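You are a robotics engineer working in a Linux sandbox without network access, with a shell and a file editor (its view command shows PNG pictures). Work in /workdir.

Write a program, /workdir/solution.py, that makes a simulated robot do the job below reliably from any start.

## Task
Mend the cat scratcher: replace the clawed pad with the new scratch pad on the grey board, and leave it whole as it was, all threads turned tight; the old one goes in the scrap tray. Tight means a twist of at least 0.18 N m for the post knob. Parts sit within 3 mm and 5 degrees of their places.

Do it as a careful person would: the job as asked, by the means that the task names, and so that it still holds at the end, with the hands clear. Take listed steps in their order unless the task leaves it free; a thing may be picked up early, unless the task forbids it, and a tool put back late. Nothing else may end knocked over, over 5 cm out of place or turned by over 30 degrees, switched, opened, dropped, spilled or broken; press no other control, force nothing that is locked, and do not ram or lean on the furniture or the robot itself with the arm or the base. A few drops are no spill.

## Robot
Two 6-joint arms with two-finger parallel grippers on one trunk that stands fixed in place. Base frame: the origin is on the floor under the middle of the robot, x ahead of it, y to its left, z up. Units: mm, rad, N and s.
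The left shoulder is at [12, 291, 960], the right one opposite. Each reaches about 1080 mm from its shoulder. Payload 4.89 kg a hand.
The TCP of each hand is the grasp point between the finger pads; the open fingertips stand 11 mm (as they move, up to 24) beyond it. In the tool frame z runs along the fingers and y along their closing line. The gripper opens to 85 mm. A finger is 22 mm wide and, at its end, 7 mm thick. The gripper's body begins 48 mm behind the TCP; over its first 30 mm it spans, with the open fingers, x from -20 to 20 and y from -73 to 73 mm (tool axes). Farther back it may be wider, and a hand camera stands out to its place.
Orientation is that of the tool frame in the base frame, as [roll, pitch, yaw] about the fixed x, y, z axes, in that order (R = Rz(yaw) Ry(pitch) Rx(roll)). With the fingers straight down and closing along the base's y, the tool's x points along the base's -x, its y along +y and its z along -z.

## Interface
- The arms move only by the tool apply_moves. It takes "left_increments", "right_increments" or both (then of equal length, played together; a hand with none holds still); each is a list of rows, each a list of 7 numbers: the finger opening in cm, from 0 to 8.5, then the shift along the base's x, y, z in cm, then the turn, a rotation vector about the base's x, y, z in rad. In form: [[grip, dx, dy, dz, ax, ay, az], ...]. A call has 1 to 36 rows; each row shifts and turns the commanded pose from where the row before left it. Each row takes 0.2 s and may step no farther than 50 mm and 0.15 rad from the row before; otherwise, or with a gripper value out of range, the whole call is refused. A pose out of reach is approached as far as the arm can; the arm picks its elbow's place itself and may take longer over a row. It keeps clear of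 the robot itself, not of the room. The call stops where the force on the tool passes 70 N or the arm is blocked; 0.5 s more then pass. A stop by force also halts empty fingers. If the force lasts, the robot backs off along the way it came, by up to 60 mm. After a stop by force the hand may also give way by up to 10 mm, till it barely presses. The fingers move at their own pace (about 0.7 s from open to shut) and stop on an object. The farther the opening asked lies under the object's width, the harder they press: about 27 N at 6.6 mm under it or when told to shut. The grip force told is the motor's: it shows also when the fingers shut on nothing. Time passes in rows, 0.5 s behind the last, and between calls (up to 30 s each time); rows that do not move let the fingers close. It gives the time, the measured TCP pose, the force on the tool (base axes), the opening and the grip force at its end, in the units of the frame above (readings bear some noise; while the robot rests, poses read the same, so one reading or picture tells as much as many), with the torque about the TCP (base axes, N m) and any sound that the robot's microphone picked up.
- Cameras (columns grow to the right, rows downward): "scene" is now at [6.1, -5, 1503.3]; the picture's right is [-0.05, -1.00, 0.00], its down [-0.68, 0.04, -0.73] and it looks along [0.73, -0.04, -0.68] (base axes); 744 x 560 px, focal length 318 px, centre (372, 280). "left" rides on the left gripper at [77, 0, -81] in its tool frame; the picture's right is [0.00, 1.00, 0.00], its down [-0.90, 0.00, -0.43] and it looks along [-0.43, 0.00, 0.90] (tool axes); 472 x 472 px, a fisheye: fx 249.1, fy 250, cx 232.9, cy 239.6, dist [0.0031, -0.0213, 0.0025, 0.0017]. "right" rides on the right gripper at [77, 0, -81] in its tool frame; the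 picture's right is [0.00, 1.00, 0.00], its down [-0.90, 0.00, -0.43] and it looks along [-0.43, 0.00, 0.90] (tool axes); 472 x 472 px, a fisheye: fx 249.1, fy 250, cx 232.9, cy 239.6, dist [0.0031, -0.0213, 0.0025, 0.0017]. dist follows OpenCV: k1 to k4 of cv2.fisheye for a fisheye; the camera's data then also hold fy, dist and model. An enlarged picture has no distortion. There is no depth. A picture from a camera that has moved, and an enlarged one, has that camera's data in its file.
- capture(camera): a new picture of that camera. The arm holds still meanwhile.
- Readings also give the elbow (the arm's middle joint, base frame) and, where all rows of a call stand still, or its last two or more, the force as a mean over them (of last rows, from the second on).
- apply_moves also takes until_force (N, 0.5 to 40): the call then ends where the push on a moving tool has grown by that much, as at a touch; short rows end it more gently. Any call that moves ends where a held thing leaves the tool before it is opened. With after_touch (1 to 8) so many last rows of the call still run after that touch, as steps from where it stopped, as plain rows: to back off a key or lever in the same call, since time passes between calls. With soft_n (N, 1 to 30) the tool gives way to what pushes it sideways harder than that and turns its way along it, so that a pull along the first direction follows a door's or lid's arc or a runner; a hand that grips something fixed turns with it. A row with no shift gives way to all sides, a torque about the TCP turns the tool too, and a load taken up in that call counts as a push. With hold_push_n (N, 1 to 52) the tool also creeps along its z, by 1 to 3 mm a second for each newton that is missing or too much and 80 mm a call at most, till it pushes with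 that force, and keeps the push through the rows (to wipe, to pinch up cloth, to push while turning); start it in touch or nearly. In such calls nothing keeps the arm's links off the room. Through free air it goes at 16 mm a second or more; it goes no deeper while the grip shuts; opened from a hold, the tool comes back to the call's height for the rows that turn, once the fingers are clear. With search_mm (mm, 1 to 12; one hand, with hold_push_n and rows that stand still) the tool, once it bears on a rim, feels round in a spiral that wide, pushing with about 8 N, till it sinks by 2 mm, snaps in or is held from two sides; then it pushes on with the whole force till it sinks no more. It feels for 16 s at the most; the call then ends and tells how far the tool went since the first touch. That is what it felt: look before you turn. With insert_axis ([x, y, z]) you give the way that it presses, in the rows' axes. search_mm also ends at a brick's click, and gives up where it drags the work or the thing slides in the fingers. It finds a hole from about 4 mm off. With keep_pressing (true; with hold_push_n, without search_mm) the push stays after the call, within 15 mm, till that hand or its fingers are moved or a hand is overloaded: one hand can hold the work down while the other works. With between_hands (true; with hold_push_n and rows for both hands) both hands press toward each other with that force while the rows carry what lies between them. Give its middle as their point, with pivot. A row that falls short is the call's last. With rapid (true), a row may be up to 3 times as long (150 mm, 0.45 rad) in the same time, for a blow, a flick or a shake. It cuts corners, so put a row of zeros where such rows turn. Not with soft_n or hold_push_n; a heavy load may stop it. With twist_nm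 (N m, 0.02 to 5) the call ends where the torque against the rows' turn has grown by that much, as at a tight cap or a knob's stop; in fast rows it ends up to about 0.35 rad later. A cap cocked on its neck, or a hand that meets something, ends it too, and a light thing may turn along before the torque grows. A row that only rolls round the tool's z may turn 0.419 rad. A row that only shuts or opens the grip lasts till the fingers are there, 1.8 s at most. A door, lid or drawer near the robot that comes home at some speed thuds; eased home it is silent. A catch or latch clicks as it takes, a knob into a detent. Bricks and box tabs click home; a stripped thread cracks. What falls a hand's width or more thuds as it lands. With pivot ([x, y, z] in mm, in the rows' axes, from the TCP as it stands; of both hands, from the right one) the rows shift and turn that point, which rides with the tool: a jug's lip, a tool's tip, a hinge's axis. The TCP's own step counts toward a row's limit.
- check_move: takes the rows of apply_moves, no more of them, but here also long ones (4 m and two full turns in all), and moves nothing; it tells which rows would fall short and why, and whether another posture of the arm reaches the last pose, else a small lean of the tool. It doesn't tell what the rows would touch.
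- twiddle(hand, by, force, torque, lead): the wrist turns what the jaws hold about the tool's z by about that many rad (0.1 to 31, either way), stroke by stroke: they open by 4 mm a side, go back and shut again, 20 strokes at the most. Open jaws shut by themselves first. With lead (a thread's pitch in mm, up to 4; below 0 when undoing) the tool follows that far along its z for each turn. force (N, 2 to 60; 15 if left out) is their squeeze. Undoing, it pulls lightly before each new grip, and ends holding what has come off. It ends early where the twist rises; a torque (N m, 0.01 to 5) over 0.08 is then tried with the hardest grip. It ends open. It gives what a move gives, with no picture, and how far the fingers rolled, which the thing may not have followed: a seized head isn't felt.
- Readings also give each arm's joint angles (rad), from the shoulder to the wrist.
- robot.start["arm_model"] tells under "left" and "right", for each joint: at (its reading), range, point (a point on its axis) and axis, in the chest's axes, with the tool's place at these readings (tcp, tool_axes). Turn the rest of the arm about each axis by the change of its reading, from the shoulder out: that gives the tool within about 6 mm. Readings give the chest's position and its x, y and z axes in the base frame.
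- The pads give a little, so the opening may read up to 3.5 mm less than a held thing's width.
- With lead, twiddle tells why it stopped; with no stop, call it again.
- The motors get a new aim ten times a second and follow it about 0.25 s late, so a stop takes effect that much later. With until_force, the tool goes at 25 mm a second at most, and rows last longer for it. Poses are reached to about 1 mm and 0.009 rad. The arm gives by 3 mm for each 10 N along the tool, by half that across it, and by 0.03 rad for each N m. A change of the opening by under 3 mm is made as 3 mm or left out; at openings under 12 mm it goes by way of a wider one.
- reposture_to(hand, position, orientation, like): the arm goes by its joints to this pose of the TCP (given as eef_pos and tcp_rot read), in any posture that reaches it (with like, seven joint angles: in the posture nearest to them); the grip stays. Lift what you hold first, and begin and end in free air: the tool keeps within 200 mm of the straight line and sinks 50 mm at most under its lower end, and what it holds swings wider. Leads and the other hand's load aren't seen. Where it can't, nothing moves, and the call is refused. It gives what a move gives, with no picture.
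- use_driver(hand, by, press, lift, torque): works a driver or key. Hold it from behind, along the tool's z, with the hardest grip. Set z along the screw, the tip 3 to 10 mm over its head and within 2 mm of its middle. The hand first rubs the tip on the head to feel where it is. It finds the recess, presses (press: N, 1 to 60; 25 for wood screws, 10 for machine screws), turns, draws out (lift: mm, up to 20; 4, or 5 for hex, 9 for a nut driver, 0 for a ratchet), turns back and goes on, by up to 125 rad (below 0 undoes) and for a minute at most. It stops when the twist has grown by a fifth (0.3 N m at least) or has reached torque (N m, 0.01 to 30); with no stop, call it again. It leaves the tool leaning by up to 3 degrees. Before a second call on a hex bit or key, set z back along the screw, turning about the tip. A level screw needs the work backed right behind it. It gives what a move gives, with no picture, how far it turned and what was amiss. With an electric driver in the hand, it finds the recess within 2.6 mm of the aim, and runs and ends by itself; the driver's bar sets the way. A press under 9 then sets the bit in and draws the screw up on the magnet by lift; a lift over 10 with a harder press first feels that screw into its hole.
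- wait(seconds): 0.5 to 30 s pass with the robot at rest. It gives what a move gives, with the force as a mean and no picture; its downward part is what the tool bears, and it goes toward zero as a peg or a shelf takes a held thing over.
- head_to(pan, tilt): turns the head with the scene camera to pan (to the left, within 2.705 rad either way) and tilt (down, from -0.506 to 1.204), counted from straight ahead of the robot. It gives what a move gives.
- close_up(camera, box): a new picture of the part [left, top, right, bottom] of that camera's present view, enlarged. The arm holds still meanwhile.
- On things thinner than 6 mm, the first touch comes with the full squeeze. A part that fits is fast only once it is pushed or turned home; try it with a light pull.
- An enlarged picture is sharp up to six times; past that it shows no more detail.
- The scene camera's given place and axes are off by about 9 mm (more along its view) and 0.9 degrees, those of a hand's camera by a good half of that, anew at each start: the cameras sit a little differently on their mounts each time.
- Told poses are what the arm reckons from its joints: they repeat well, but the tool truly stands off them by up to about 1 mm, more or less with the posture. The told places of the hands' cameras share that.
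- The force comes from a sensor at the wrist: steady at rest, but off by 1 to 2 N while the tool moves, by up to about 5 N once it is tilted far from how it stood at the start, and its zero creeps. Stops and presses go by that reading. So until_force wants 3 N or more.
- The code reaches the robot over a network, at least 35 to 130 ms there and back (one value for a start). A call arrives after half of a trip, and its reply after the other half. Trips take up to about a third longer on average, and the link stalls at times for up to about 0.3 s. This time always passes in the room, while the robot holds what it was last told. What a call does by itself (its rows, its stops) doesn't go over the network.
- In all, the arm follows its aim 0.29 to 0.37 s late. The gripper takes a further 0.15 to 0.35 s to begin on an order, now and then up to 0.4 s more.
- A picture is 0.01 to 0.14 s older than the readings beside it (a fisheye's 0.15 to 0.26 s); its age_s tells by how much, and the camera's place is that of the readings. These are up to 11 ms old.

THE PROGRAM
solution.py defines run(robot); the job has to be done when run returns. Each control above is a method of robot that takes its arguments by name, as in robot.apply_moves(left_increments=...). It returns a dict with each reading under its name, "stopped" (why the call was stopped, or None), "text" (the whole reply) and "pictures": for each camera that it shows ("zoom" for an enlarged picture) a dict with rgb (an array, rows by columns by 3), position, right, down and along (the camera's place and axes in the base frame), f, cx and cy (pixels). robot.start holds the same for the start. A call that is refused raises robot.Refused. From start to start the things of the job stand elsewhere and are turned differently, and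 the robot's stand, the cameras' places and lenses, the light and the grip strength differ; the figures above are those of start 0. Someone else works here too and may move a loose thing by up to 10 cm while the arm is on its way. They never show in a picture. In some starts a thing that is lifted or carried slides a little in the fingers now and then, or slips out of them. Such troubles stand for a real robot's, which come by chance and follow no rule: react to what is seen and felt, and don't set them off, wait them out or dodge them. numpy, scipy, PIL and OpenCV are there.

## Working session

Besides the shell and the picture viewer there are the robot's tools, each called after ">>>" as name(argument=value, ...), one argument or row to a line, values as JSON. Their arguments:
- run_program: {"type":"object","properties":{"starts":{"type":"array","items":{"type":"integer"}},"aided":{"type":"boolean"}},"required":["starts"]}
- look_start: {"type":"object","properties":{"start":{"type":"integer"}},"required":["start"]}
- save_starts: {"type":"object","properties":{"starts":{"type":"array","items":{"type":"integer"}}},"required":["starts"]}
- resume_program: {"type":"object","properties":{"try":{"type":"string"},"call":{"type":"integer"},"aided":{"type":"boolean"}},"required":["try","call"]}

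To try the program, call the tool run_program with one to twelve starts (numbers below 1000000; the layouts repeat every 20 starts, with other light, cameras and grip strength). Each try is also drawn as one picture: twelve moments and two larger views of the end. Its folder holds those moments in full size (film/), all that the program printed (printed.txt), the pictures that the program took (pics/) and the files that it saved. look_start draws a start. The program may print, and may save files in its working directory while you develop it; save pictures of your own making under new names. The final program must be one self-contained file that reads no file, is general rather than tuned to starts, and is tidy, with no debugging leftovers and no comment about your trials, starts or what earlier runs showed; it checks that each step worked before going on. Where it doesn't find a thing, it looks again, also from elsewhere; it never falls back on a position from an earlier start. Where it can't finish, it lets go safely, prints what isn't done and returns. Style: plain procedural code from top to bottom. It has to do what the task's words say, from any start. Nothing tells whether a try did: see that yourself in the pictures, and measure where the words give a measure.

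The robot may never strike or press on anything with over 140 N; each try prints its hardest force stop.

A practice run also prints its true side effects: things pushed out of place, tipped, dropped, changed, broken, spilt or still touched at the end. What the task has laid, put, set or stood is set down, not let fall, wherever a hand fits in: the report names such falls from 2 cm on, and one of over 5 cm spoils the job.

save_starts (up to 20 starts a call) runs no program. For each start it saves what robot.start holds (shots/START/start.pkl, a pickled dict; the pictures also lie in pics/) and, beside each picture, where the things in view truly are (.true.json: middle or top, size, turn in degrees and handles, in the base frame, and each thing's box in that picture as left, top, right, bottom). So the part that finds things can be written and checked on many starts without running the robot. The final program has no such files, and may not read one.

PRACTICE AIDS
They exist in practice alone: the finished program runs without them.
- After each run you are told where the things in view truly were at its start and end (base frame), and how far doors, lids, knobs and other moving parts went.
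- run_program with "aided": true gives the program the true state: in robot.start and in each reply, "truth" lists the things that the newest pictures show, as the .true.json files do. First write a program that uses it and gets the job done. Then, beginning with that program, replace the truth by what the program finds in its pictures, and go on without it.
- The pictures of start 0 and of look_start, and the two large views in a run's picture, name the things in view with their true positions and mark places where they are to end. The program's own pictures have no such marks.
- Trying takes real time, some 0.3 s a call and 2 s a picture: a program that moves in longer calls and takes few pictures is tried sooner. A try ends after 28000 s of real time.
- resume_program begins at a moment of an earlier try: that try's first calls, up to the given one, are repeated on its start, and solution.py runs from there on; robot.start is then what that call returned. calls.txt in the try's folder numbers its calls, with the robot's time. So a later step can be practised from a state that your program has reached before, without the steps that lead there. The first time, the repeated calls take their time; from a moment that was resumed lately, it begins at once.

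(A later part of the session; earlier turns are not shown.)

```bash
cd /workdir; ls; nproc; free -g; cat aided.py; cat mont.py; cat pr.sh; ls runs
```

```text
aided.py
body.py
lib0.py
mont.py
pics
pr.sh
reach.py
runs
shots
solution.py
start0
v
2
               total        used        free      shared  buff/cache   available
Mem:               3           0           3           0           0           3
Swap:              0           0           0
import numpy as np, pickle, cv2
from scipy.spatial.transform import Rotation as Rot
S={"gleft":85,"gright":85}; SH=[]; SIDE={"left":1,"right":-1}
def note(r):
    if "left_eef_pos" in r: S["r"]=r
    if r.get("truth"): S["truth"]=r["truth"]
    if "sound" in r.get("text",""): print("SOUND",r["time"],[l for l in r["text"].split("\n") if "sound" in l])
    return r
def pose(h):
    r=S["r"]; return np.array(r[h+"_eef_pos"]), Rot.from_euler("xyz", r[h+"_tcp_rot"])
def down(yaw): return Rot.from_euler("xyz",[np.pi,0,np.pi+yaw])
def u(a): return np.array([np.cos(a),np.sin(a)])
def wrap(a,p=2*np.pi): return (a+p/2)%p-p/2
def az(h,p):
    d=np.array(p[:2])-[60,420*SIDE[h]]
    return np.arctan2(d[1],d[0])+SIDE[h]*np.arcsin(133/np.linalg.norm(d))
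def spare(h,p,z):
    return np.hypot(np.sqrt(816**2-(z+242-960)**2)+100,133)-np.linalg.norm(np.array(p[:2])-[60,420*SIDE[h]])
def yaw_of(h):
    p,R=pose(h); y=R.as_matrix()[:,1]; a=az(h,p)
    return a+wrap(np.arctan2(-y[0],y[1])-a)
def show(r,h,tag=""):
    print(tag,"t",r["time"],"stop",(r["stopped"] or "")[:90],"pos",r[h+"_eef_pos"],"F",r[h+"_ft_force"],"M",r[h+"_moment"],"w",r[h+"_grip_width"],"gf",r[h+"_gripper_force"])
def go(h,p=None,yaw=None,grip=None,step=40,tag="",tilt=np.zeros(3),settle=0,**kw):
    p0,R0=pose(h)
    if grip is not None: S["g"+h]=grip
    g=S["g"+h]
    p=p0 if p is None else np.array(p,float)
    y0=yaw_of(h)
    y1=y0 if yaw is None else az(h,p)+wrap(yaw-az(h,p))
    t0=(R0*down(y0).inv()).as_rotvec(); t1=t0 if yaw is None else np.array(tilt)
    n=int(max(1,np.ceil(np.linalg.norm(p-p0)/step),np.ceil((abs(y1-y0)+np.linalg.norm(t1-t0))/0.14)))
    Rs=[Rot.from_rotvec(t0+(t1-t0)*i/n)*down(y0+(y1-y0)*i/n) for i in range(n+1)]
    rows=[[g/10,*((p-p0)/n/10),*(Rs[i+1]*Rs[i].inv()).as_rotvec()] for i in range(n)]+[[g/10,0,0,0,0,0,0]]*settle
    for i in range(0,len(rows),36):
        r=note(S["robot"].apply_moves(**{h+"_increments":[[float(v) for v in x] for x in rows[i:i+36]]},**kw))
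        if r["stopped"]: break
    if tag or r["stopped"]: show(r,h,tag)
    e=np.linalg.norm(pose(h)[0]-p)
    if e>3 and not r["stopped"]: print("SHORT",h,p,pose(h)[0],r["text"][-300:])
    if S.get("held"): watch(h)
    return r
def trim(h,p,yaw):
    for i in range(3):
        go(h,p,yaw,settle=1); e=pose(h)[0]-p
        if np.linalg.norm(e[:2])<0.35: break
    print("   trim",i,e.round(1))
def project(pic,P):
    c=(np.array(P)-pic["position"])@np.array([pic["right"],pic["down"],pic["along"]]).T
    r=np.hypot(c[0],c[1]); th=np.arctan2(r,c[2])
    return np.array([pic["cx"],pic["cy"]])+pic["f"]*c[:2]/r*(th if "dist" in pic else np.tan(th))
def keep(r,h,key,tag):
    p=dict(r["pictures"][key]); note(r)
    p["rgb"]=cv2.imencode(".png",p["rgb"])[1]
    SH.append(dict(tag=tag,hand=h,pic=p,read={k:v for k,v in S["r"].items() if k not in("pictures","text","truth")},truth=r.get("truth")))
    return r["pictures"][key]
def snap(h,tag): return keep(S["robot"].capture(camera=h),h,h,tag)
def zoom(h,tag,P,rad):
    p,R=pose(h); M=R.as_matrix()
    cam=dict(position=p+M@[77,0,-81],right=M@[0,1,0],down=M@[-.903,0,-.43],along=M@[-.43,0,.903],f=249,cx=236,cy=236,dist=0)
    c=project(cam,P); s=249*np.arctan(rad/np.linalg.norm(cam["position"]-P))
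    box=[int(np.clip(v,0,471)) for v in (c[0]-s,c[1]-s,c[0]+s,c[1]+s)]
    return keep(S["robot"].close_up(camera=h,box=box),h,"zoom",tag)
def get(name,near=None):
    T=[t for t in S["truth"] if t["name"]==name]
    if not T: return None
    return T[0] if near is None else min(T,key=lambda t:np.linalg.norm(np.array(t["centre"])-near))
def watch(h):
    p,R=pose(h); t=get(S["held"],p)
    if t: print("      held",S["held"],"t",S["r"]["time"],"tcp",p.round(),"in tool",R.inv().apply(np.array(t["centre"])-p).round(1),"tilt",t["tilt"],"w",S["r"][h+"_grip_width"])
def home(h): 
    p,_=pose(h)
    if p[2]<1000 : go(h,[p[0],p[1],1000])
    go(h,[400,600*SIDE[h],1060],0.5*SIDE[h],grip=85)
def use(h):
    o="left" if h=="right" else "right"
    if abs(pose(o)[0][1])<580 or pose(o)[0][0]>420: home(o)
DIM={"post knob":(38,11,0),"post collar":(52,17,0),"scratch pad":(54,11,35),"clawed pad":(54,11,35)}
def pick_yaw(h,c,a,off):
    c=np.array(c[:2]); ks=[a+k*np.pi for k in range(-3,4) if abs(a+k*np.pi-az(h,c))<2.75]
    return max(ks,key=lambda k:min(spare(h,c+off*u(k),985),30)-abs(k)*0.1)
def pick(h,name,near,onpost=False):
    use(h); w,dz,off=DIM[name]; t=get(name,near) if get(name,near) and np.linalg.norm(np.array(get(name,near)["centre"])-near)<160 else S["known"][name]
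    for i in range(3):
        c=np.array(t["centre"],float); a=pick_yaw(h,c,np.radians(t["yaw"]),off) if off else az(h,c)
        g=c[:2]+off*u(a)
        go(h,[*g,1000],a,grip=85,settle=2)
        if not onpost: go(h,[*g,c[2]+100],a,settle=2)
        snap(h,"look "+name); t2=get(name,c); zoom(h,"look "+name,np.array(t2["centre"],float),100 if off else 45)
        if np.linalg.norm(np.array(t2["centre"])-c)<3: break
        print("MOVED",name,c,t2); t=t2
    go(h,[*g,c[2]+dz],a,step=20,grip=w+22)
    snap(h,"at "+name); t3=get(name,c)
    if np.linalg.norm(np.array(t3["centre"])-c)>3: print("MOVED LATE",name,c,t3)
    go(h,grip=w-14,tag="grip "+name); S["held"]=name
    go(h,[*g,985 if onpost else c[2]+60],step=10,settle=2); snap(h,"held "+name); watch(h)
    if not onpost: go(h,[*g,990],a)
def place(h,c,a):
    name=S["held"]; w,dz,off=DIM[name]; a=pick_yaw(h,c,a,off) if off else az(h,c); g=np.array(c[:2])+off*u(a)
    go(h,[*g,990],a); go(h,[*g,c[2]+dz+25],a,settle=2); snap(h,"held low "+name); watch(h)
    go(h,[*g,c[2]+dz-15],a,step=3,until_force=4,tag="set "+name); S["held"]=None
    go(h,grip=w+16); go(h,[*g,c[2]+100],settle=2); snap(h,"parked "+name); S["known"][name]=get(name,np.array(c)); go(h,[*g,1000])
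def mount(h,z,a):
    name=S["held"]; w,dz,off=DIM[name]; post=S["post"]; a=pick_yaw(h,post,a,off) if off else az(h,post); g=post+off*u(a)
    zc=990 if off or "collar" in name else 1000
    side=u(a+np.pi/2)*80 if off else u(a)*35
    if off and spare(h,g+side,zc)<spare(h,g-side,zc): side=-side
    if not off: side=u(a+np.pi/2)*55
    go(h,[*(g+side),zc],a,settle=2); snap(h,"side "+name); post=S["post"]=np.array(get("scratcher base")["centre"][:2]); zoom(h,"stud",np.array([*post,940]),30)
    g=post+off*u(a); go(h,[*g,zc],a,settle=2); snap(h,"held over "+name); t=get(name,pose(h)[0])
    if not off: zoom(h,"held over "+name,np.array(t["centre"],float),42)
    g=pose(h)[0][:2]+post-t["centre"][:2]; trim(h,np.array([*g,zc-5]),a)
    dzz=pose(h)[0][2]+5-t["centre"][2]
    p=pose(h)[0]; go(h,[p[0],p[1],z+dzz-6],step=4,until_force=10,tag="mount "+name)
    if pose(h)[0][2]>z+dzz+4:
        r=note(S["robot"].apply_moves(**{h+"_increments":[[S["g"+h]/10,0,0,0,0,0,0]]*5},hold_push_n=8,search_mm=4)); show(r,h,"SEARCH")
    S["held"]=None; go(h,grip=w+16)
    if "knob" not in name:
        p=pose(h)[0]; go(h,[p[0],p[1],990],step=20,settle=2); snap(h,"mounted "+name); zoom(h,"mounted "+name,np.array([*post,z]),110 if off else 45)
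def spot(h,rad,others,both=False):
    best=None
    for x in range(620,960,10):
        for y in range(-500,500,10):
            p=np.array([x,y]); 
            if spare(h,p,990)<40 or (both and min(spare(k,p,990) for k in SIDE)<5): continue
            cl=[x-590,560-abs(y),np.linalg.norm(p-S["post"])-135]
            for c,a,hx,hy in others:
                d=p-c[:2]; q=np.abs([d@u(a),d@u(a+np.pi/2)])-[hx,hy]; cl.append(np.linalg.norm(np.maximum(q,0))+min(q.max(),0))
            s=min(min(cl)-rad,15)-0.02*np.linalg.norm(p-S["post"])
            if best is None or s>best[0]: best=(s,p)
    return best[1]
def run(robot):
    S["robot"]=robot; note(robot.start); S["known"]={}
    try: job(robot)
    finally: pickle.dump(SH,open("shots.pkl","wb"))
def job(robot):
    home("left"); home("right"); note(robot.head_to(pan=0,tilt=0.75))
    sc=snap("scene","scene")
    c=project(sc,[800,0,780]); s=sc["f"]*0.72
    keep(robot.close_up(camera="scene",box=[int(c[0]-s),int(c[1]-s*.75),int(c[0]+s),int(c[1]+s*.75)]),"scene","zoom","scene zoom")
    post=S["post"]=np.array(get("post knob")["centre"][:2]); tray=get("scrap"); new=get("scratch pad",np.array([780,-300,760])); S["known"]["new"]=new
    main=max(SIDE,key=lambda h:spare(h,post,1000)-SIDE[h]*15)
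    for h in sorted(SIDE,key=lambda h:h==main):
        use(h); a=az(h,post); back=max(0,12-spare(h,post,1005)); d=post-[60,420*SIDE[h]]; d=d/np.linalg.norm(d); g=post-back*d
        K=np.array([*post,945.])
        for tag,p,y,tilt in [("far",[*(post-(back+70)*d),1060],a,0),("tilt",[*g,1015],a,0.5),("m",[*g,1005],a-2.2,0),("p",[*g,1005],a+2.2,0),("z",[*g,1005],a,0)]:
            go(h,p,y,tilt=np.array([d[1],-d[0],0])*tilt,settle=2)
            if tag in("far","z"): snap(h,"cal "+tag)
            zoom(h,"cal "+tag,K,48)
    h=main; post=S["post"]=np.array(get("post knob")["centre"][:2])
    T={t["name"]:t for t in S["truth"]}
    others=[(np.array(tray["top"]),np.radians(tray["yaw"]),70,105)]
    if "grey board" in T: others.append((np.array(T["grey board"]["centre"]),np.radians(T["grey board"]["yaw"]),90,125))
    others.append((np.array(new["centre"]),np.radians(new["yaw"]),85,40))
    spots={}
    for name,rad in [("scratch pad",75),("post collar",40),("post knob",35)]:
        spots[name]=spot(h,rad,others); others.append((spots[name],0,rad,rad))
    print("main",main,spots)
    a=az(h,post); trim(h,np.array([*post,990]),a); go(h,[*post,960],a,step=15,grip=58)
    for i in range(4):
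        r=note(robot.twiddle(hand=h,by=-31,force=20,lead=-1.25)); show(r,h,"undo")
        if r["stopped"]: break
    S["g"+h]=24; S["held"]="post knob"; p=pose(h)[0]; go(h,[p[0],p[1],1000],step=10,settle=2); snap(h,"held post knob"); watch(h)
    place(h,[*spots["post knob"],755],0)
    pick(h,"post collar",np.array([*post,927]),True); place(h,[*spots["post collar"],747],0)
    y5=np.radians(get("scratch pad",np.array([*post,905]))["yaw"])
    pick(h,"scratch pad",np.array([*post,905]),True); place(h,[*spots["scratch pad"],755],0); top=S["known"]["scratch pad"]
    y4=y5+np.pi/2
    ok=lambda k:spare(k,post+35*u(pick_yaw(k,post,y4,35)),1000)>3
    k="left" if ok("left") else "right"; S["known"]["clawed pad"]=dict(centre=[*post,875],yaw=np.degrees(y4))
    pick(k,"clawed pad",np.array([*post,875]),True)
    if k=="right":
        p=spot(k,70,others,True); place(k,[*p,755],np.pi/2); pick("left","clawed pad",np.array([*p,755]))
    place("left",[*tray["top"][:2],759],np.radians(tray["yaw"]+90))
    S["known"]["scratch pad"]=new; S["truth"]=[new]
    pick("right","scratch pad",np.array(new["centre"])); k="right"
    if not ok("right"):
        p=spot(k,70,others,True); place(k,[*p,755],np.pi/2); k="left"; pick(k,"scratch pad",np.array([*p,755]))
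    mount(k,875,y4)
    S["truth"]=[top]; pick(h,"scratch pad",np.array(top["centre"])); mount(h,905,y5)
    pick(h,"post collar",np.array(S["known"]["post collar"]["centre"])); mount(h,927,0)
    pick(h,"post knob",np.array(S["known"]["post knob"]["centre"])); mount(h,957,0)
    snap(h,"knob seated"); trim(h,np.array([*get("post knob")["centre"][:2],968]),az(h,post))
    for i in range(4):
        r=note(robot.twiddle(hand=h,by=31,force=20,lead=1.25,torque=0.2)); show(r,h,"do up")
        if r["stopped"]: break
    p=pose(h)[0]; go(h,p,az(h,p)+0.7); go(h,grip=24,settle=2,tag="regrip"); snap(h,"knob tight")
    print([(t["name"],t["yaw"]) for t in S["truth"] if t["name"] in("post knob","scratcher base")])
    go(h,p-[0,0,3],settle=2,tag="press")
    for i in range(12):
        r=note(robot.apply_moves(**{h+"_increments":[[2.4,0,0,0,0,0,-0.04]]+[[2.4,0,0,0,0,0,0]]*3}))
        print("  tq",round(yaw_of(h),3),r[h+"_moment"],r[h+"_ft_force"],[(t["name"],t["yaw"]) for t in S["truth"] if t["name"] in("post knob","scratcher base")])
        if abs(r[h+"_moment"][2])>0.33: break
    go(h,grip=60); go(h,[p[0],p[1],1005],settle=2); snap(h,"final"); home(h)
import sys,glob
from PIL import Image,ImageDraw
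def mont(fs,out,cols=4,size=(400,400)):
    rows=(len(fs)+cols-1)//cols
    im=Image.new('RGB',(size[0]*cols,size[1]*rows))
    for i,f in enumerate(fs):
        a=Image.open(f).convert('RGB');a.thumbnail(size);ImageDraw.Draw(a).text((2,2),f.split('/')[-1],fill=(255,255,0))
        im.paste(a,((i%cols)*size[0],(i//cols)*size[1]))
    im.save(out)
if __name__=='__main__':
    d=glob.glob(f'/workdir/runs/{sys.argv[1]}_*')[0]
    fs=[f for f in sorted(glob.glob(d+'/pics/*.png')) if not f.split('/')[-1].startswith('000')]
    a=int(sys.argv[2]) if len(sys.argv)>2 else 0; b=int(sys.argv[3]) if len(sys.argv)>3 else 99
    print(len(fs)); mont(fs[a:b],'/workdir/v/a.png')
#!/bin/bash
grep -v "^     \[\"stopped in" /workdir/runs/$1*/printed.txt | sed 's/the force on the tool changed by.*got//' | grep -v "^ t " | cut -c1-${2:-300}
002_start0
003_start0
004_start0
005_start0
006_start0
007_start0
008_start0
009_start1
009_start5
010_start0
011_start11
011_start14
011_start15
011_start17
011_start22
011_start24
011_start26
011_start3
011_start33
011_start38
011_start56
011_start9
```

```bash
cd /workdir; cat solution.py; cat reach.py | head -40; python3 -c "
import cv2,scipy,numpy;print(cv2.__version__,scipy.__version__,numpy.__version__)"
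```

```text
import numpy as np, pickle, cv2
from scipy.spatial.transform import Rotation as Rot
S={"gleft":85,"gright":85}; SH=[]; SIDE={"left":1,"right":-1}
def note(r):
    if "left_eef_pos" in r: S["r"]=r
    if r.get("truth"): S["truth"]=r["truth"]
    if "sound" in r.get("text",""): print("SOUND",r["time"],[l for l in r["text"].split("\n") if "sound" in l])
    return r
def pose(h):
    r=S["r"]; return np.array(r[h+"_eef_pos"]), Rot.from_euler("xyz", r[h+"_tcp_rot"])
def down(yaw): return Rot.from_euler("xyz",[np.pi,0,np.pi+yaw])
def u(a): return np.array([np.cos(a),np.sin(a)])
def wrap(a,p=2*np.pi): return (a+p/2)%p-p/2
def az(h,p):
    d=np.array(p[:2])-[60,420*SIDE[h]]
    return np.arctan2(d[1],d[0])+SIDE[h]*np.arcsin(133/np.linalg.norm(d))
def spare(h,p,z):
    return np.hypot(np.sqrt(816**2-(z+242-960)**2)+100,133)-np.linalg.norm(np.array(p[:2])-[60,420*SIDE[h]])
def yaw_of(h):
    p,R=pose(h); y=R.as_matrix()[:,1]; a=az(h,p)
    return a+wrap(np.arctan2(-y[0],y[1])-a)
def show(r,h,tag=""):
    print(tag,"t",r["time"],"stop",(r["stopped"] or "")[:90],"pos",r[h+"_eef_pos"],"F",r[h+"_ft_force"],"M",r[h+"_moment"],"w",r[h+"_grip_width"],"gf",r[h+"_gripper_force"])
def go(h,p=None,yaw=None,grip=None,step=40,tag="",tilt=np.zeros(3),settle=0,**kw):
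    p0,R0=pose(h)
    if grip is not None: S["g"+h]=grip
    g=S["g"+h]
    p=p0 if p is None else np.array(p,float)
    y0=yaw_of(h)
    y1=y0 if yaw is None else az(h,p)+wrap(yaw-az(h,p))
    t0=(R0*down(y0).inv()).as_rotvec(); t1=t0 if yaw is None else np.array(tilt)
    n=int(max(1,np.ceil(np.linalg.norm(p-p0)/step),np.ceil((abs(y1-y0)+np.linalg.norm(t1-t0))/0.14)))
    Rs=[Rot.from_rotvec(t0+(t1-t0)*i/n)*down(y0+(y1-y0)*i/n) for i in range(n+1)]
    rows=[[g/10,*((p-p0)/n/10),*(Rs[i+1]*Rs[i].inv()).as_rotvec()] for i in range(n)]+[[g/10,0,0,0,0,0,0]]*settle
    for i in range(0,len(rows),36):
        r=note(S["robot"].apply_moves(**{h+"_increments":[[float(v) for v in x] for x in rows[i:i+36]]},**kw))
        if r["stopped"]: break
    if tag or r["stopped"]: show(r,h,tag)
    e=np.linalg.norm(pose(h)[0]-p)
    if e>3 and not r["stopped"]: print("SHORT",h,p,pose(h)[0],r["text"][-300:])
    if S.get("held"): watch(h)
    return r
def trim(h,p,yaw):
    for i in range(3):
        go(h,p,yaw,settle=1); e=pose(h)[0]-p
        if np.linalg.norm(e[:2])<0.35: break
    print("   trim",i,e.round(1))
def project(pic,P):
    c=(np.array(P)-pic["position"])@np.array([pic["right"],pic["down"],pic["along"]]).T
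    r=np.hypot(c[0],c[1]); th=np.arctan2(r,c[2])
    return np.array([pic["cx"],pic["cy"]])+pic["f"]*c[:2]/r*(th if "dist" in pic else np.tan(th))
def keep(r,h,key,tag):
    p=dict(r["pictures"][key]); note(r)
    p["rgb"]=cv2.imencode(".png",p["rgb"])[1]
    SH.append(dict(tag=tag,hand=h,pic=p,read={k:v for k,v in S["r"].items() if k not in("pictures","text","truth")},truth=r.get("truth")))
    return r["pictures"][key]
def snap(h,tag): return keep(S["robot"].capture(camera=h),h,h,tag)
def zoom(h,tag,P,rad):
    p,R=pose(h); M=R.as_matrix()
    cam=dict(position=p+M@[77,0,-81],right=M@[0,1,0],down=M@[-.903,0,-.43],along=M@[-.43,0,.903],f=249,cx=236,cy=236,dist=0)
    c=project(cam,P); s=249*np.arctan(rad/np.linalg.norm(cam["position"]-P))
    box=[int(np.clip(v,0,471)) for v in (c[0]-s,c[1]-s,c[0]+s,c[1]+s)]
    return keep(S["robot"].close_up(camera=h,box=box),h,"zoom",tag)
def get(name,near=None):
    T=[t for t in S["truth"] if t["name"]==name]
    if not T: return None
    return T[0] if near is None else min(T,key=lambda t:np.linalg.norm(np.array(t["centre"])-near))
def watch(h):
    p,R=pose(h); t=get(S["held"],p)
    if t: print("      held",S["held"],"t",S["r"]["time"],"tcp",p.round(),"in tool",R.inv().apply(np.array(t["centre"])-p).round(1),"tilt",t["tilt"],"w",S["r"][h+"_grip_width"])
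def home(h): 
    p,_=pose(h)
    if p[2]<1000 : go(h,[p[0],p[1],1000])
    go(h,[400,600*SIDE[h],1060],0.5*SIDE[h],grip=85)
def use(h):
    o="left" if h=="right" else "right"
    if abs(pose(o)[0][1])<580 or pose(o)[0][0]>420: home(o)
DIM={"post knob":(38,11,0),"post collar":(52,17,0),"scratch pad":(54,11,35),"clawed pad":(54,11,35)}
def pick_yaw(h,c,a,off):
    c=np.array(c[:2]); ks=[a+k*np.pi for k in range(-3,4) if abs(a+k*np.pi-az(h,c))<2.75]
    return max(ks,key=lambda k:min(spare(h,c+off*u(k),985),30)-abs(k)*0.1)
def pick(h,name,near,onpost=False):
    use(h); w,dz,off=DIM[name]; t=get(name,near) if get(name,near) and np.linalg.norm(np.array(get(name,near)["centre"])-near)<160 else S["known"][name]
    for i in range(3):
        c=np.array(t["centre"],float); a=pick_yaw(h,c,np.radians(t["yaw"]),off) if off else az(h,c)
        g=c[:2]+off*u(a)
        go(h,[*g,1000],a,grip=85,settle=2)
        if not onpost: go(h,[*g,c[2]+100],a,settle=2)
        snap(h,"look "+name); t2=get(name,c); zoom(h,"look "+name,np.array(t2["centre"],float),100 if off else 45)
        if np.linalg.norm(np.array(t2["centre"])-c)<3: break
        print("MOVED",name,c,t2); t=t2
    go(h,[*g,c[2]+dz],a,step=20,grip=w+22)
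    snap(h,"at "+name); t3=get(name,c)
    if np.linalg.norm(np.array(t3["centre"])-c)>3: print("MOVED LATE",name,c,t3)
    go(h,grip=w-14,tag="grip "+name); S["held"]=name
    go(h,[*g,985 if onpost else c[2]+60],step=10,settle=2); snap(h,"held "+name); watch(h)
    if not onpost: go(h,[*g,990],a)
def place(h,c,a):
    name=S["held"]; w,dz,off=DIM[name]; a=pick_yaw(h,c,a,off) if off else az(h,c); g=np.array(c[:2])+off*u(a)
    go(h,[*g,990],a); go(h,[*g,c[2]+dz+25],a,settle=2); snap(h,"held low "+name); watch(h)
    go(h,[*g,c[2]+dz-15],a,step=3,until_force=4,tag="set "+name); S["held"]=None
    go(h,grip=w+16); go(h,[*g,c[2]+100],settle=2); snap(h,"parked "+name); S["known"][name]=get(name,np.array(c)); go(h,[*g,1000])
def mount(h,z,a):
    name=S["held"]; w,dz,off=DIM[name]; post=S["post"]; a=pick_yaw(h,post,a,off) if off else az(h,post); g=post+off*u(a)
    zc=990 if off or "collar" in name else 1000
    side=u(a+np.pi/2)*80 if off else u(a)*35
    if off and spare(h,g+side,zc)<spare(h,g-side,zc): side=-side
    if not off: side=u(a+np.pi/2)*55
    go(h,[*(g+side),zc],a,settle=2); snap(h,"side "+name); post=S["post"]=np.array(get("scratcher base")["centre"][:2]); zoom(h,"stud",np.array([*post,940]),30)
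    g=post+off*u(a); go(h,[*g,zc],a,settle=2); snap(h,"held over "+name); t=get(name,pose(h)[0])
    if not off: zoom(h,"held over "+name,np.array(t["centre"],float),42)
    g=pose(h)[0][:2]+post-t["centre"][:2]; trim(h,np.array([*g,zc-5]),a)
    dzz=pose(h)[0][2]+5-t["centre"][2]
    p=pose(h)[0]; go(h,[p[0],p[1],z+dzz-6],step=4,until_force=10,tag="mount "+name)
    if pose(h)[0][2]>z+dzz+4:
        r=note(S["robot"].apply_moves(**{h+"_increments":[[S["g"+h]/10,0,0,0,0,0,0]]*5},hold_push_n=8,search_mm=4)); show(r,h,"SEARCH")
    S["held"]=None; go(h,grip=w+16)
    if "knob" not in name:
        p=pose(h)[0]; go(h,[p[0],p[1],990],step=20,settle=2); snap(h,"mounted "+name); zoom(h,"mounted "+name,np.array([*post,z]),110 if off else 45)
def spot(h,rad,others,both=False):
    best=None
    for x in range(620,960,10):
        for y in range(-500,500,10):
            p=np.array([x,y]); 
            if spare(h,p,990)<40 or (both and min(spare(k,p,990) for k in SIDE)<5): continue
            cl=[x-590,560-abs(y),np.linalg.norm(p-S["post"])-135]
            for c,a,hx,hy in others:
                d=p-c[:2]; q=np.abs([d@u(a),d@u(a+np.pi/2)])-[hx,hy]; cl.append(np.linalg.norm(np.maximum(q,0))+min(q.max(),0))
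            s=min(min(cl)-rad,15)-0.02*np.linalg.norm(p-S["post"])
            if best is None or s>best[0]: best=(s,p)
    return best[1]
def run(robot):
    S["robot"]=robot; note(robot.start); S["known"]={}
    try: job(robot)
    finally: pickle.dump(SH,open("shots.pkl","wb"))
def job(robot):
    home("left"); home("right"); note(robot.head_to(pan=0,tilt=0.75))
    sc=snap("scene","scene")
    c=project(sc,[800,0,780]); s=sc["f"]*0.72
    keep(robot.close_up(camera="scene",box=[int(c[0]-s),int(c[1]-s*.75),int(c[0]+s),int(c[1]+s*.75)]),"scene","zoom","scene zoom"); TT=S["truth"]
    c=project(sc,get("post knob")["centre"]); s=sc["f"]*0.17
    keep(robot.close_up(camera="scene",box=[int(c[0]-s),int(c[1]-s*.75),int(c[0]+s),int(c[1]+s*.75)]),"scene","zoom","scene knob")
    post=S["post"]=np.array(get("post knob")["centre"][:2]); S["truth"]=TT; tray=get("scrap"); new=get("scratch pad",np.array([780,-300,760])); S["known"]["new"]=new
    main=max(SIDE,key=lambda h:spare(h,post,1000)-SIDE[h]*15)
    for h in sorted(SIDE,key=lambda h:h==main):
        use(h); a=az(h,post); back=max(0,12-spare(h,post,1005)); d=post-[60,420*SIDE[h]]; d=d/np.linalg.norm(d); g=post-back*d
        K=np.array([*post,945.])
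        for tag,p,y,tilt in [("far",[*(post-(back+70)*d),1060],a,0),("tilt",[*g,1015],a,0.5),("m",[*g,1005],a-2.2,0),("p",[*g,1005],a+2.2,0),("z",[*g,1005],a,0)]:
            go(h,p,y,tilt=np.array([d[1],-d[0],0])*tilt,settle=2)
            if tag in("far","z"): snap(h,"cal "+tag)
            zoom(h,"cal "+tag,K,48)

    h=main; y5=np.radians(get("scratch pad",np.array([*post,905]))["yaw"]); a=pick_yaw(h,post,y5,35)
    go(h,[*(post+35*u(a)),1000],a,settle=2); snap(h,"stack")
    use("right"); c=np.array(new["centre"],float); go("right",[*pose("right")[0][:2],1010]); a=pick_yaw("right",c,np.radians(new["yaw"]),35)
    go("right",[*(c[:2]+35*u(a)),1000],a,settle=2); snap("right","new high")
    go("right",[*(c[:2]+35*u(a)),860],a,settle=2); snap("right","new low")
    c=np.array(tray["top"]); go("left",[*c[:2],1000],0,settle=2); snap("left","tray")
import json,pickle,numpy as np
def truth(s):
    seen={}
    for c in ['scene','left','right']:
        for t in json.load(open(f'shots/{s}/pics/000_{c}.true.json'))['things']:
            seen[(t['name'],tuple(t.get('centre',t.get('top'))))]=t
    return list(seen.values())
if __name__=='__main__':
  for s in range(20):
    T=truth(s)
    post=[t for t in T if t['name']=='post knob'][0]['centre']
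    tray=[t for t in T if t['name']=='scrap'][0]['top']
    new=[t for t in T if t['name']=='scratch pad' and t['centre'][2]<770][0]['centre']
    d=lambda p,y:int(np.hypot(p[0]-60,p[1]-y))
    print(s,'post R,L',d(post,-420),d(post,420),'tray R,L',d(tray,-420),d(tray,420),'new R,L',d(new,-420),d(new,420))
4.12.0 1.16.1 2.3.5
```

```bash
cd /workdir; cat > data.py <<'E'
import pickle,cv2,numpy as np,glob
def load(run):
    d=glob.glob(f'/workdir/runs/{run}')[0]
    S=pickle.load(open(d+'/shots.pkl','rb'))
    for s in S:
        a=s['pic']['rgb']
        if a.ndim!=3: s['pic']['rgb']=cv2.imdecode(a,1)
    return S
def tile(ims,out,cols=4,size=400,labels=None):
    rows=(len(ims)+cols-1)//cols
    hs=size if isinstance(size,int) else size[1]; ws=size if isinstance(size,int) else size[0]
    M=np.zeros((rows*hs,cols*ws,3),np.uint8)
    for i,a in enumerate(ims):
        if a.ndim==2: a=np.dstack([a]*3)
        k=min(ws/a.shape[1],hs/a.shape[0]); b=cv2.resize(a.astype(np.uint8),None,fx=k,fy=k,interpolation=cv2.INTER_AREA if k<1 else cv2.INTER_LINEAR)[:hs,:ws].copy()
        if labels: cv2.putText(b,str(labels[i]),(3,14),0,0.5,(0,0,255),1)
        M[i//cols*hs:i//cols*hs+b.shape[0],i%cols*ws:i%cols*ws+b.shape[1]]=b
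    cv2.imwrite(out,M[:,:,::-1])
R11=[f'011_start{s}' for s in (15,17,3,9,14,11,22,24,26,33,38,56)]
E
python3 -c "
from data import *
ims=[];L=[]
for r in R11:
    S=load(r)
    ims.append([s for s in S if s['tag']=='scene zoom'][0]['pic']['rgb']);L.append(r)
print([(s['tag'],s['hand'],s['pic']['rgb'].shape,round(s['pic']['f'])) for s in S])
print(S[1]['truth'])
print({k:v for k,v in S[3]['pic'].items() if k!='rgb'})
tile(ims,'v/a.png',3,(600,450),L)
"
```

```text
[('scene', 'scene', (560, 744, 3), 387), ('scene zoom', 'scene', (560, 744, 3), 516), ('scene knob', 'scene', (560, 744, 3), 2181), ('cal far', 'left', (472, 472, 3), 249), ('cal far', 'left', (472, 472, 3), 1141), ('cal tilt', 'left', (472, 472, 3), 674), ('cal m', 'left', (472, 472, 3), 763), ('cal p', 'left', (472, 472, 3), 764), ('cal z', 'left', (472, 472, 3), 249), ('cal z', 'left', (472, 472, 3), 764), ('cal far', 'right', (472, 472, 3), 249), ('cal far', 'right', (472, 472, 3), 1135), ('cal tilt', 'right', (472, 472, 3), 674), ('cal m', 'right', (472, 472, 3), 759), ('cal p', 'right', (472, 472, 3), 764), ('cal z', 'right', (472, 472, 3), 249), ('cal z', 'right', (472, 472, 3), 765), ('stack', 'right', (472, 472, 3), 249), ('new high', 'right', (472, 472, 3), 249), ('new low', 'right', (472, 472, 3), 249), ('tray', 'left', (472, 472, 3), 249)]
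[{'name': 'scratcher base', 'centre': [765.0, 17.0, 844.0], 'size': [210.0, 210.0, 209.0], 'yaw': -114.0, 'tilt': 0, 'foot_top_z': [740.0, 948.0]}, {'name': 'scratch pad', 'centre': [765.0, 17.0, 785.0], 'size': [150.0, 54.0, 30.0], 'yaw': -174.0, 'tilt': 0, 'foot_top_z': [770.0, 800.0]}, {'name': 'scratch pad', 'centre': [765.0, 17.0, 815.0], 'size': [150.0, 54.0, 30.0], 'yaw': -84.0, 'tilt': 0, 'foot_top_z': [800.0, 830.0]}, {'name': 'scratch pad', 'centre': [765.0, 17.0, 845.0], 'size': [150.0, 54.0, 30.0], 'yaw': -174.0, 'tilt': 0, 'foot_top_z': [830.0, 860.0]}, {'name': 'scratch pad', 'centre': [780.0, -274.0, 761.0], 'size': [150.0, 54.0, 30.0], 'yaw': -9.0, 'tilt': 0, 'foot_top_z': [746.0, 776.0]}, {'name': 'scratch pad', 'centre': [765.0, 17.0, 905.0], 'size': [150.0, 54.0, 30.0], 'yaw': 176.0, 'tilt': 0, 'foot_top_z': [890.0, 920.0]}, {'name': 'post collar', 'centre': [765.0, 17.0, 927.0], 'size': [52.0, 52.0, 14.0], 'yaw': -114.0, 'tilt': 0, 'foot_top_z': [920.0, 934.0]}, {'name': 'post knob', 'centre': [765.0, 17.0, 949.0], 'size': [38.0, 38.0, 31.0], 'yaw': -114.0, 'tilt': 0, 'foot_top_z': [934.0, 965.0]}, {'name': 'clawed pad', 'centre': [765.0, 17.0, 875.0], 'size': [150.0, 54.0, 30.0], 'yaw': -94.0, 'tilt': 0, 'foot_top_z': [860.0, 890.0]}, {'name': 'scrap', 'top': [787.0, 329.0, 744.0], 'size': [134.0, 204.0], 'yaw': -114.0}]
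{'position': array([ 630.9,   78.2, 1140.7]), 'right': array([0.3434, 0.9392, 0.0024]), 'down': array([ 0.8458, -0.3104,  0.4339]), 'along': array([ 0.4082, -0.1469, -0.901 ]), 'f': 249.1, 'cx': 232.9, 'cy': 239.6, 'fy': 250.0, 'dist': array([ 0.0031, -0.0213,  0.0025,  0.0017]), 'model': 'fisheye', 'age_s': 0.234}
```

View /workdir/v/a.png

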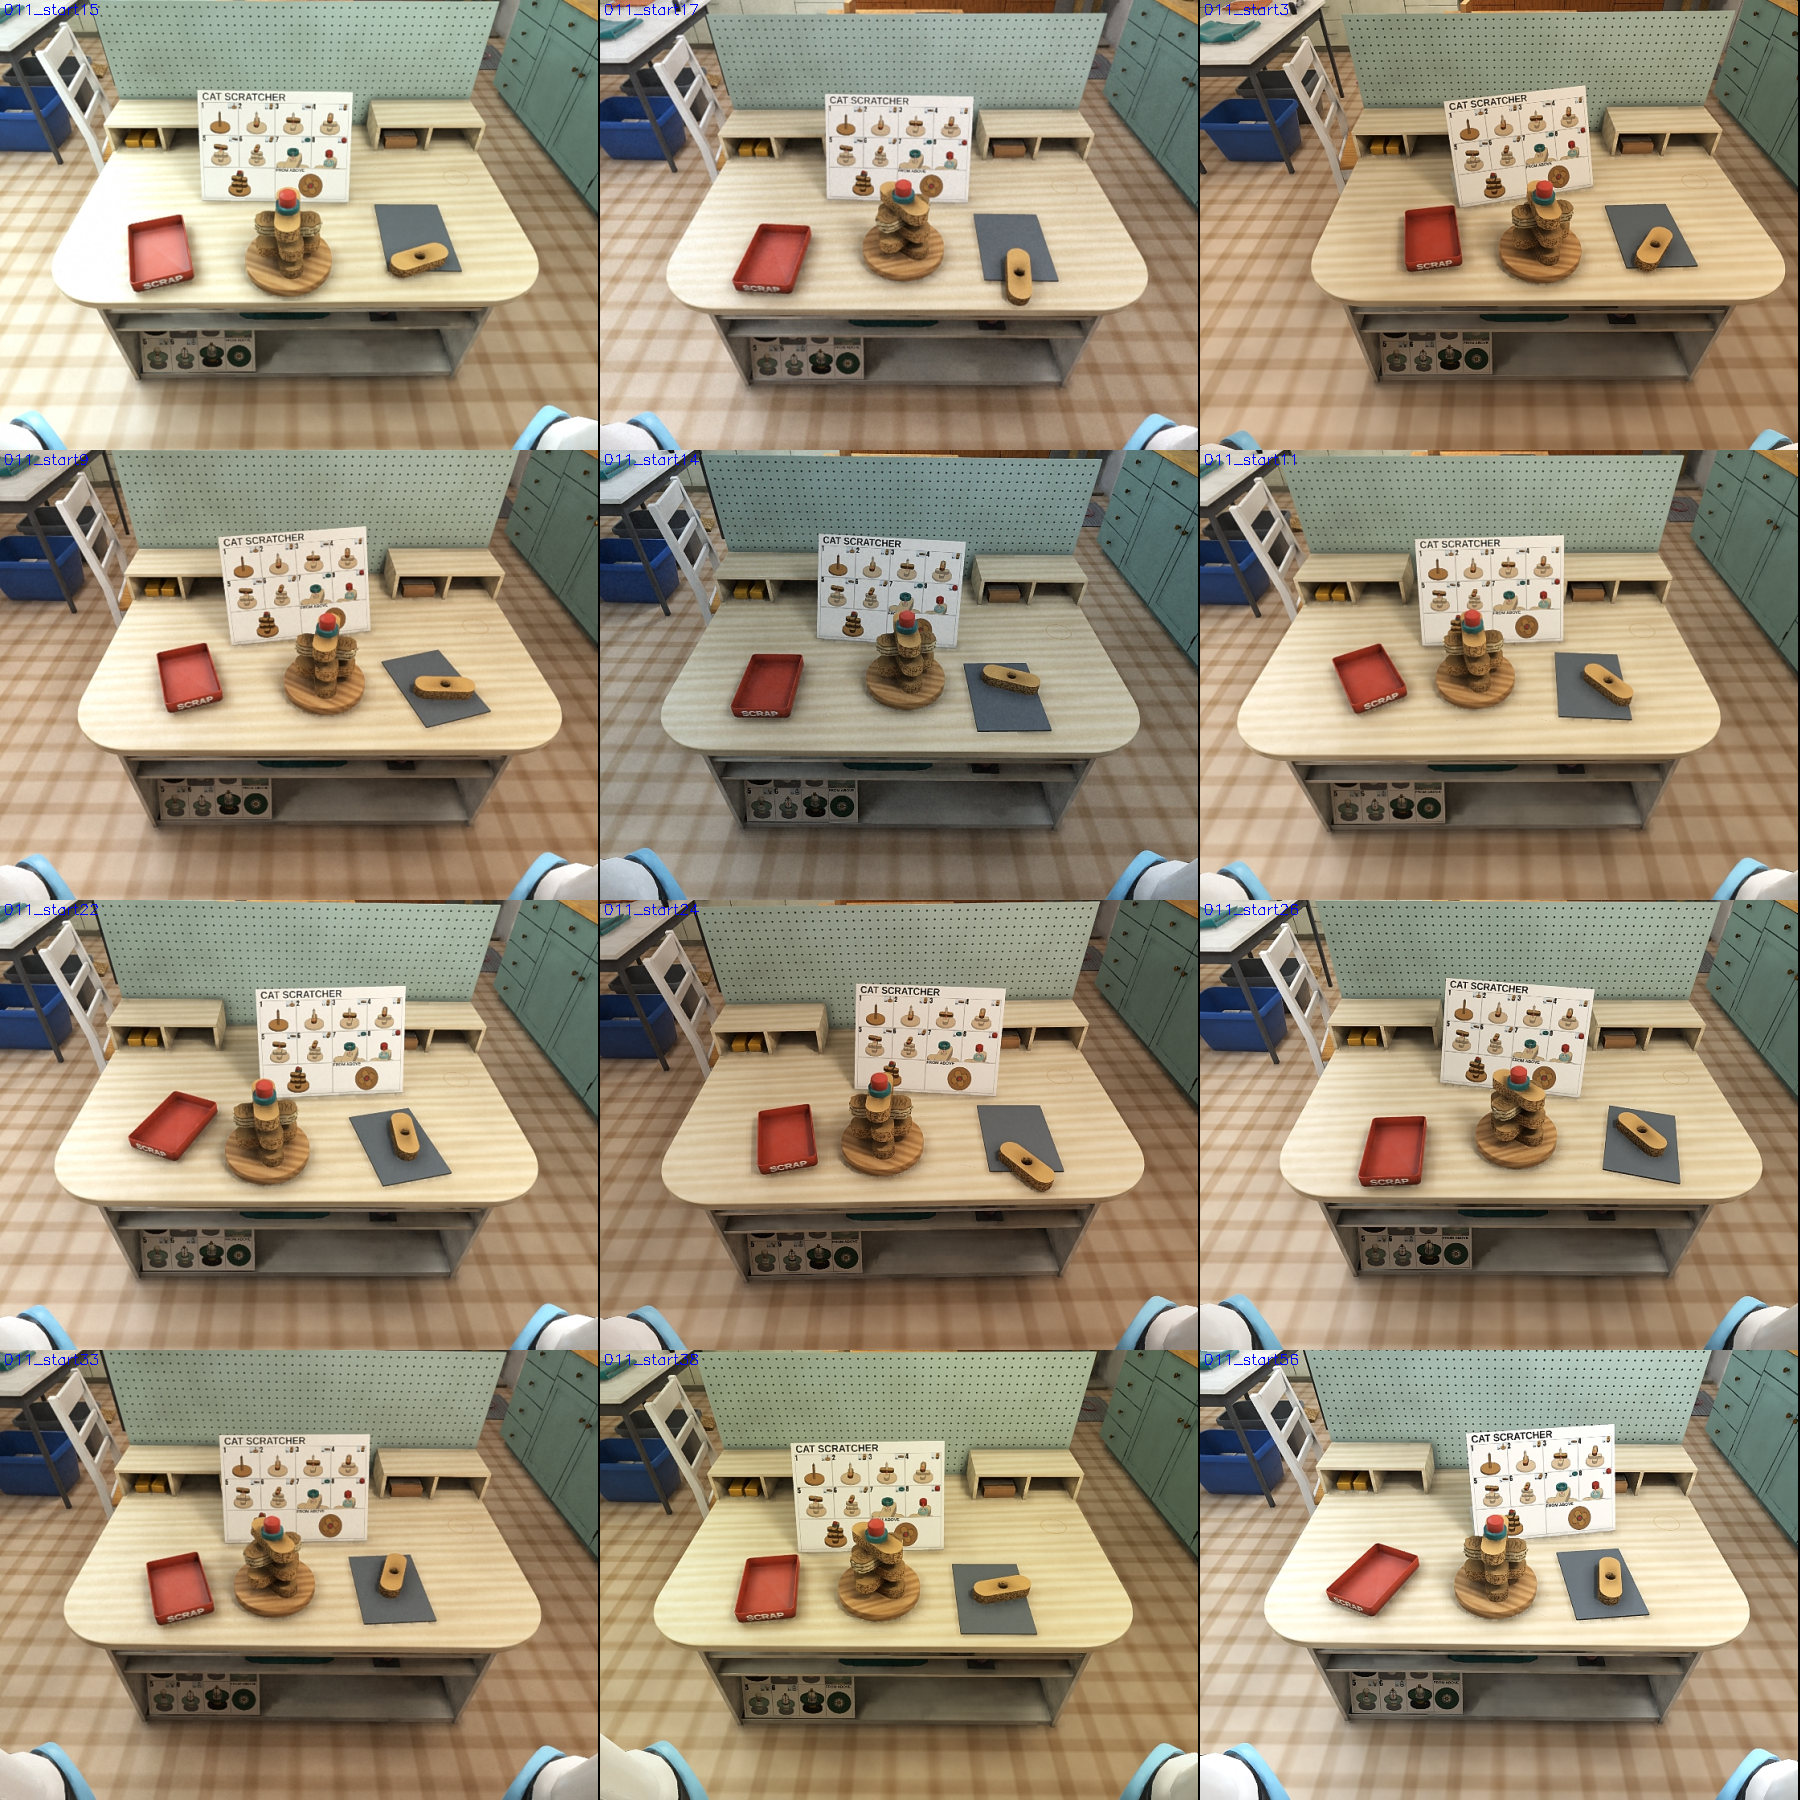

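```bash
cd /workdir; python3 -c "
from data import *
ims=[];L=[]
for r in R11[:2]+R11[4:5]+R11[10:11]:
    S=load(r)
    for s in S[2:]:
        if s['hand']=='left' and s['tag']!='tray': continue
        if s['tag'] in('cal p','cal far') and s['pic']['f']<300: continue
        ims.append(s['pic']['rgb']);L.append(r[4:]+' '+s['tag'])
tile(ims[:22],'v/a.png',6,320,L)
"
```

```text
(no output)
```

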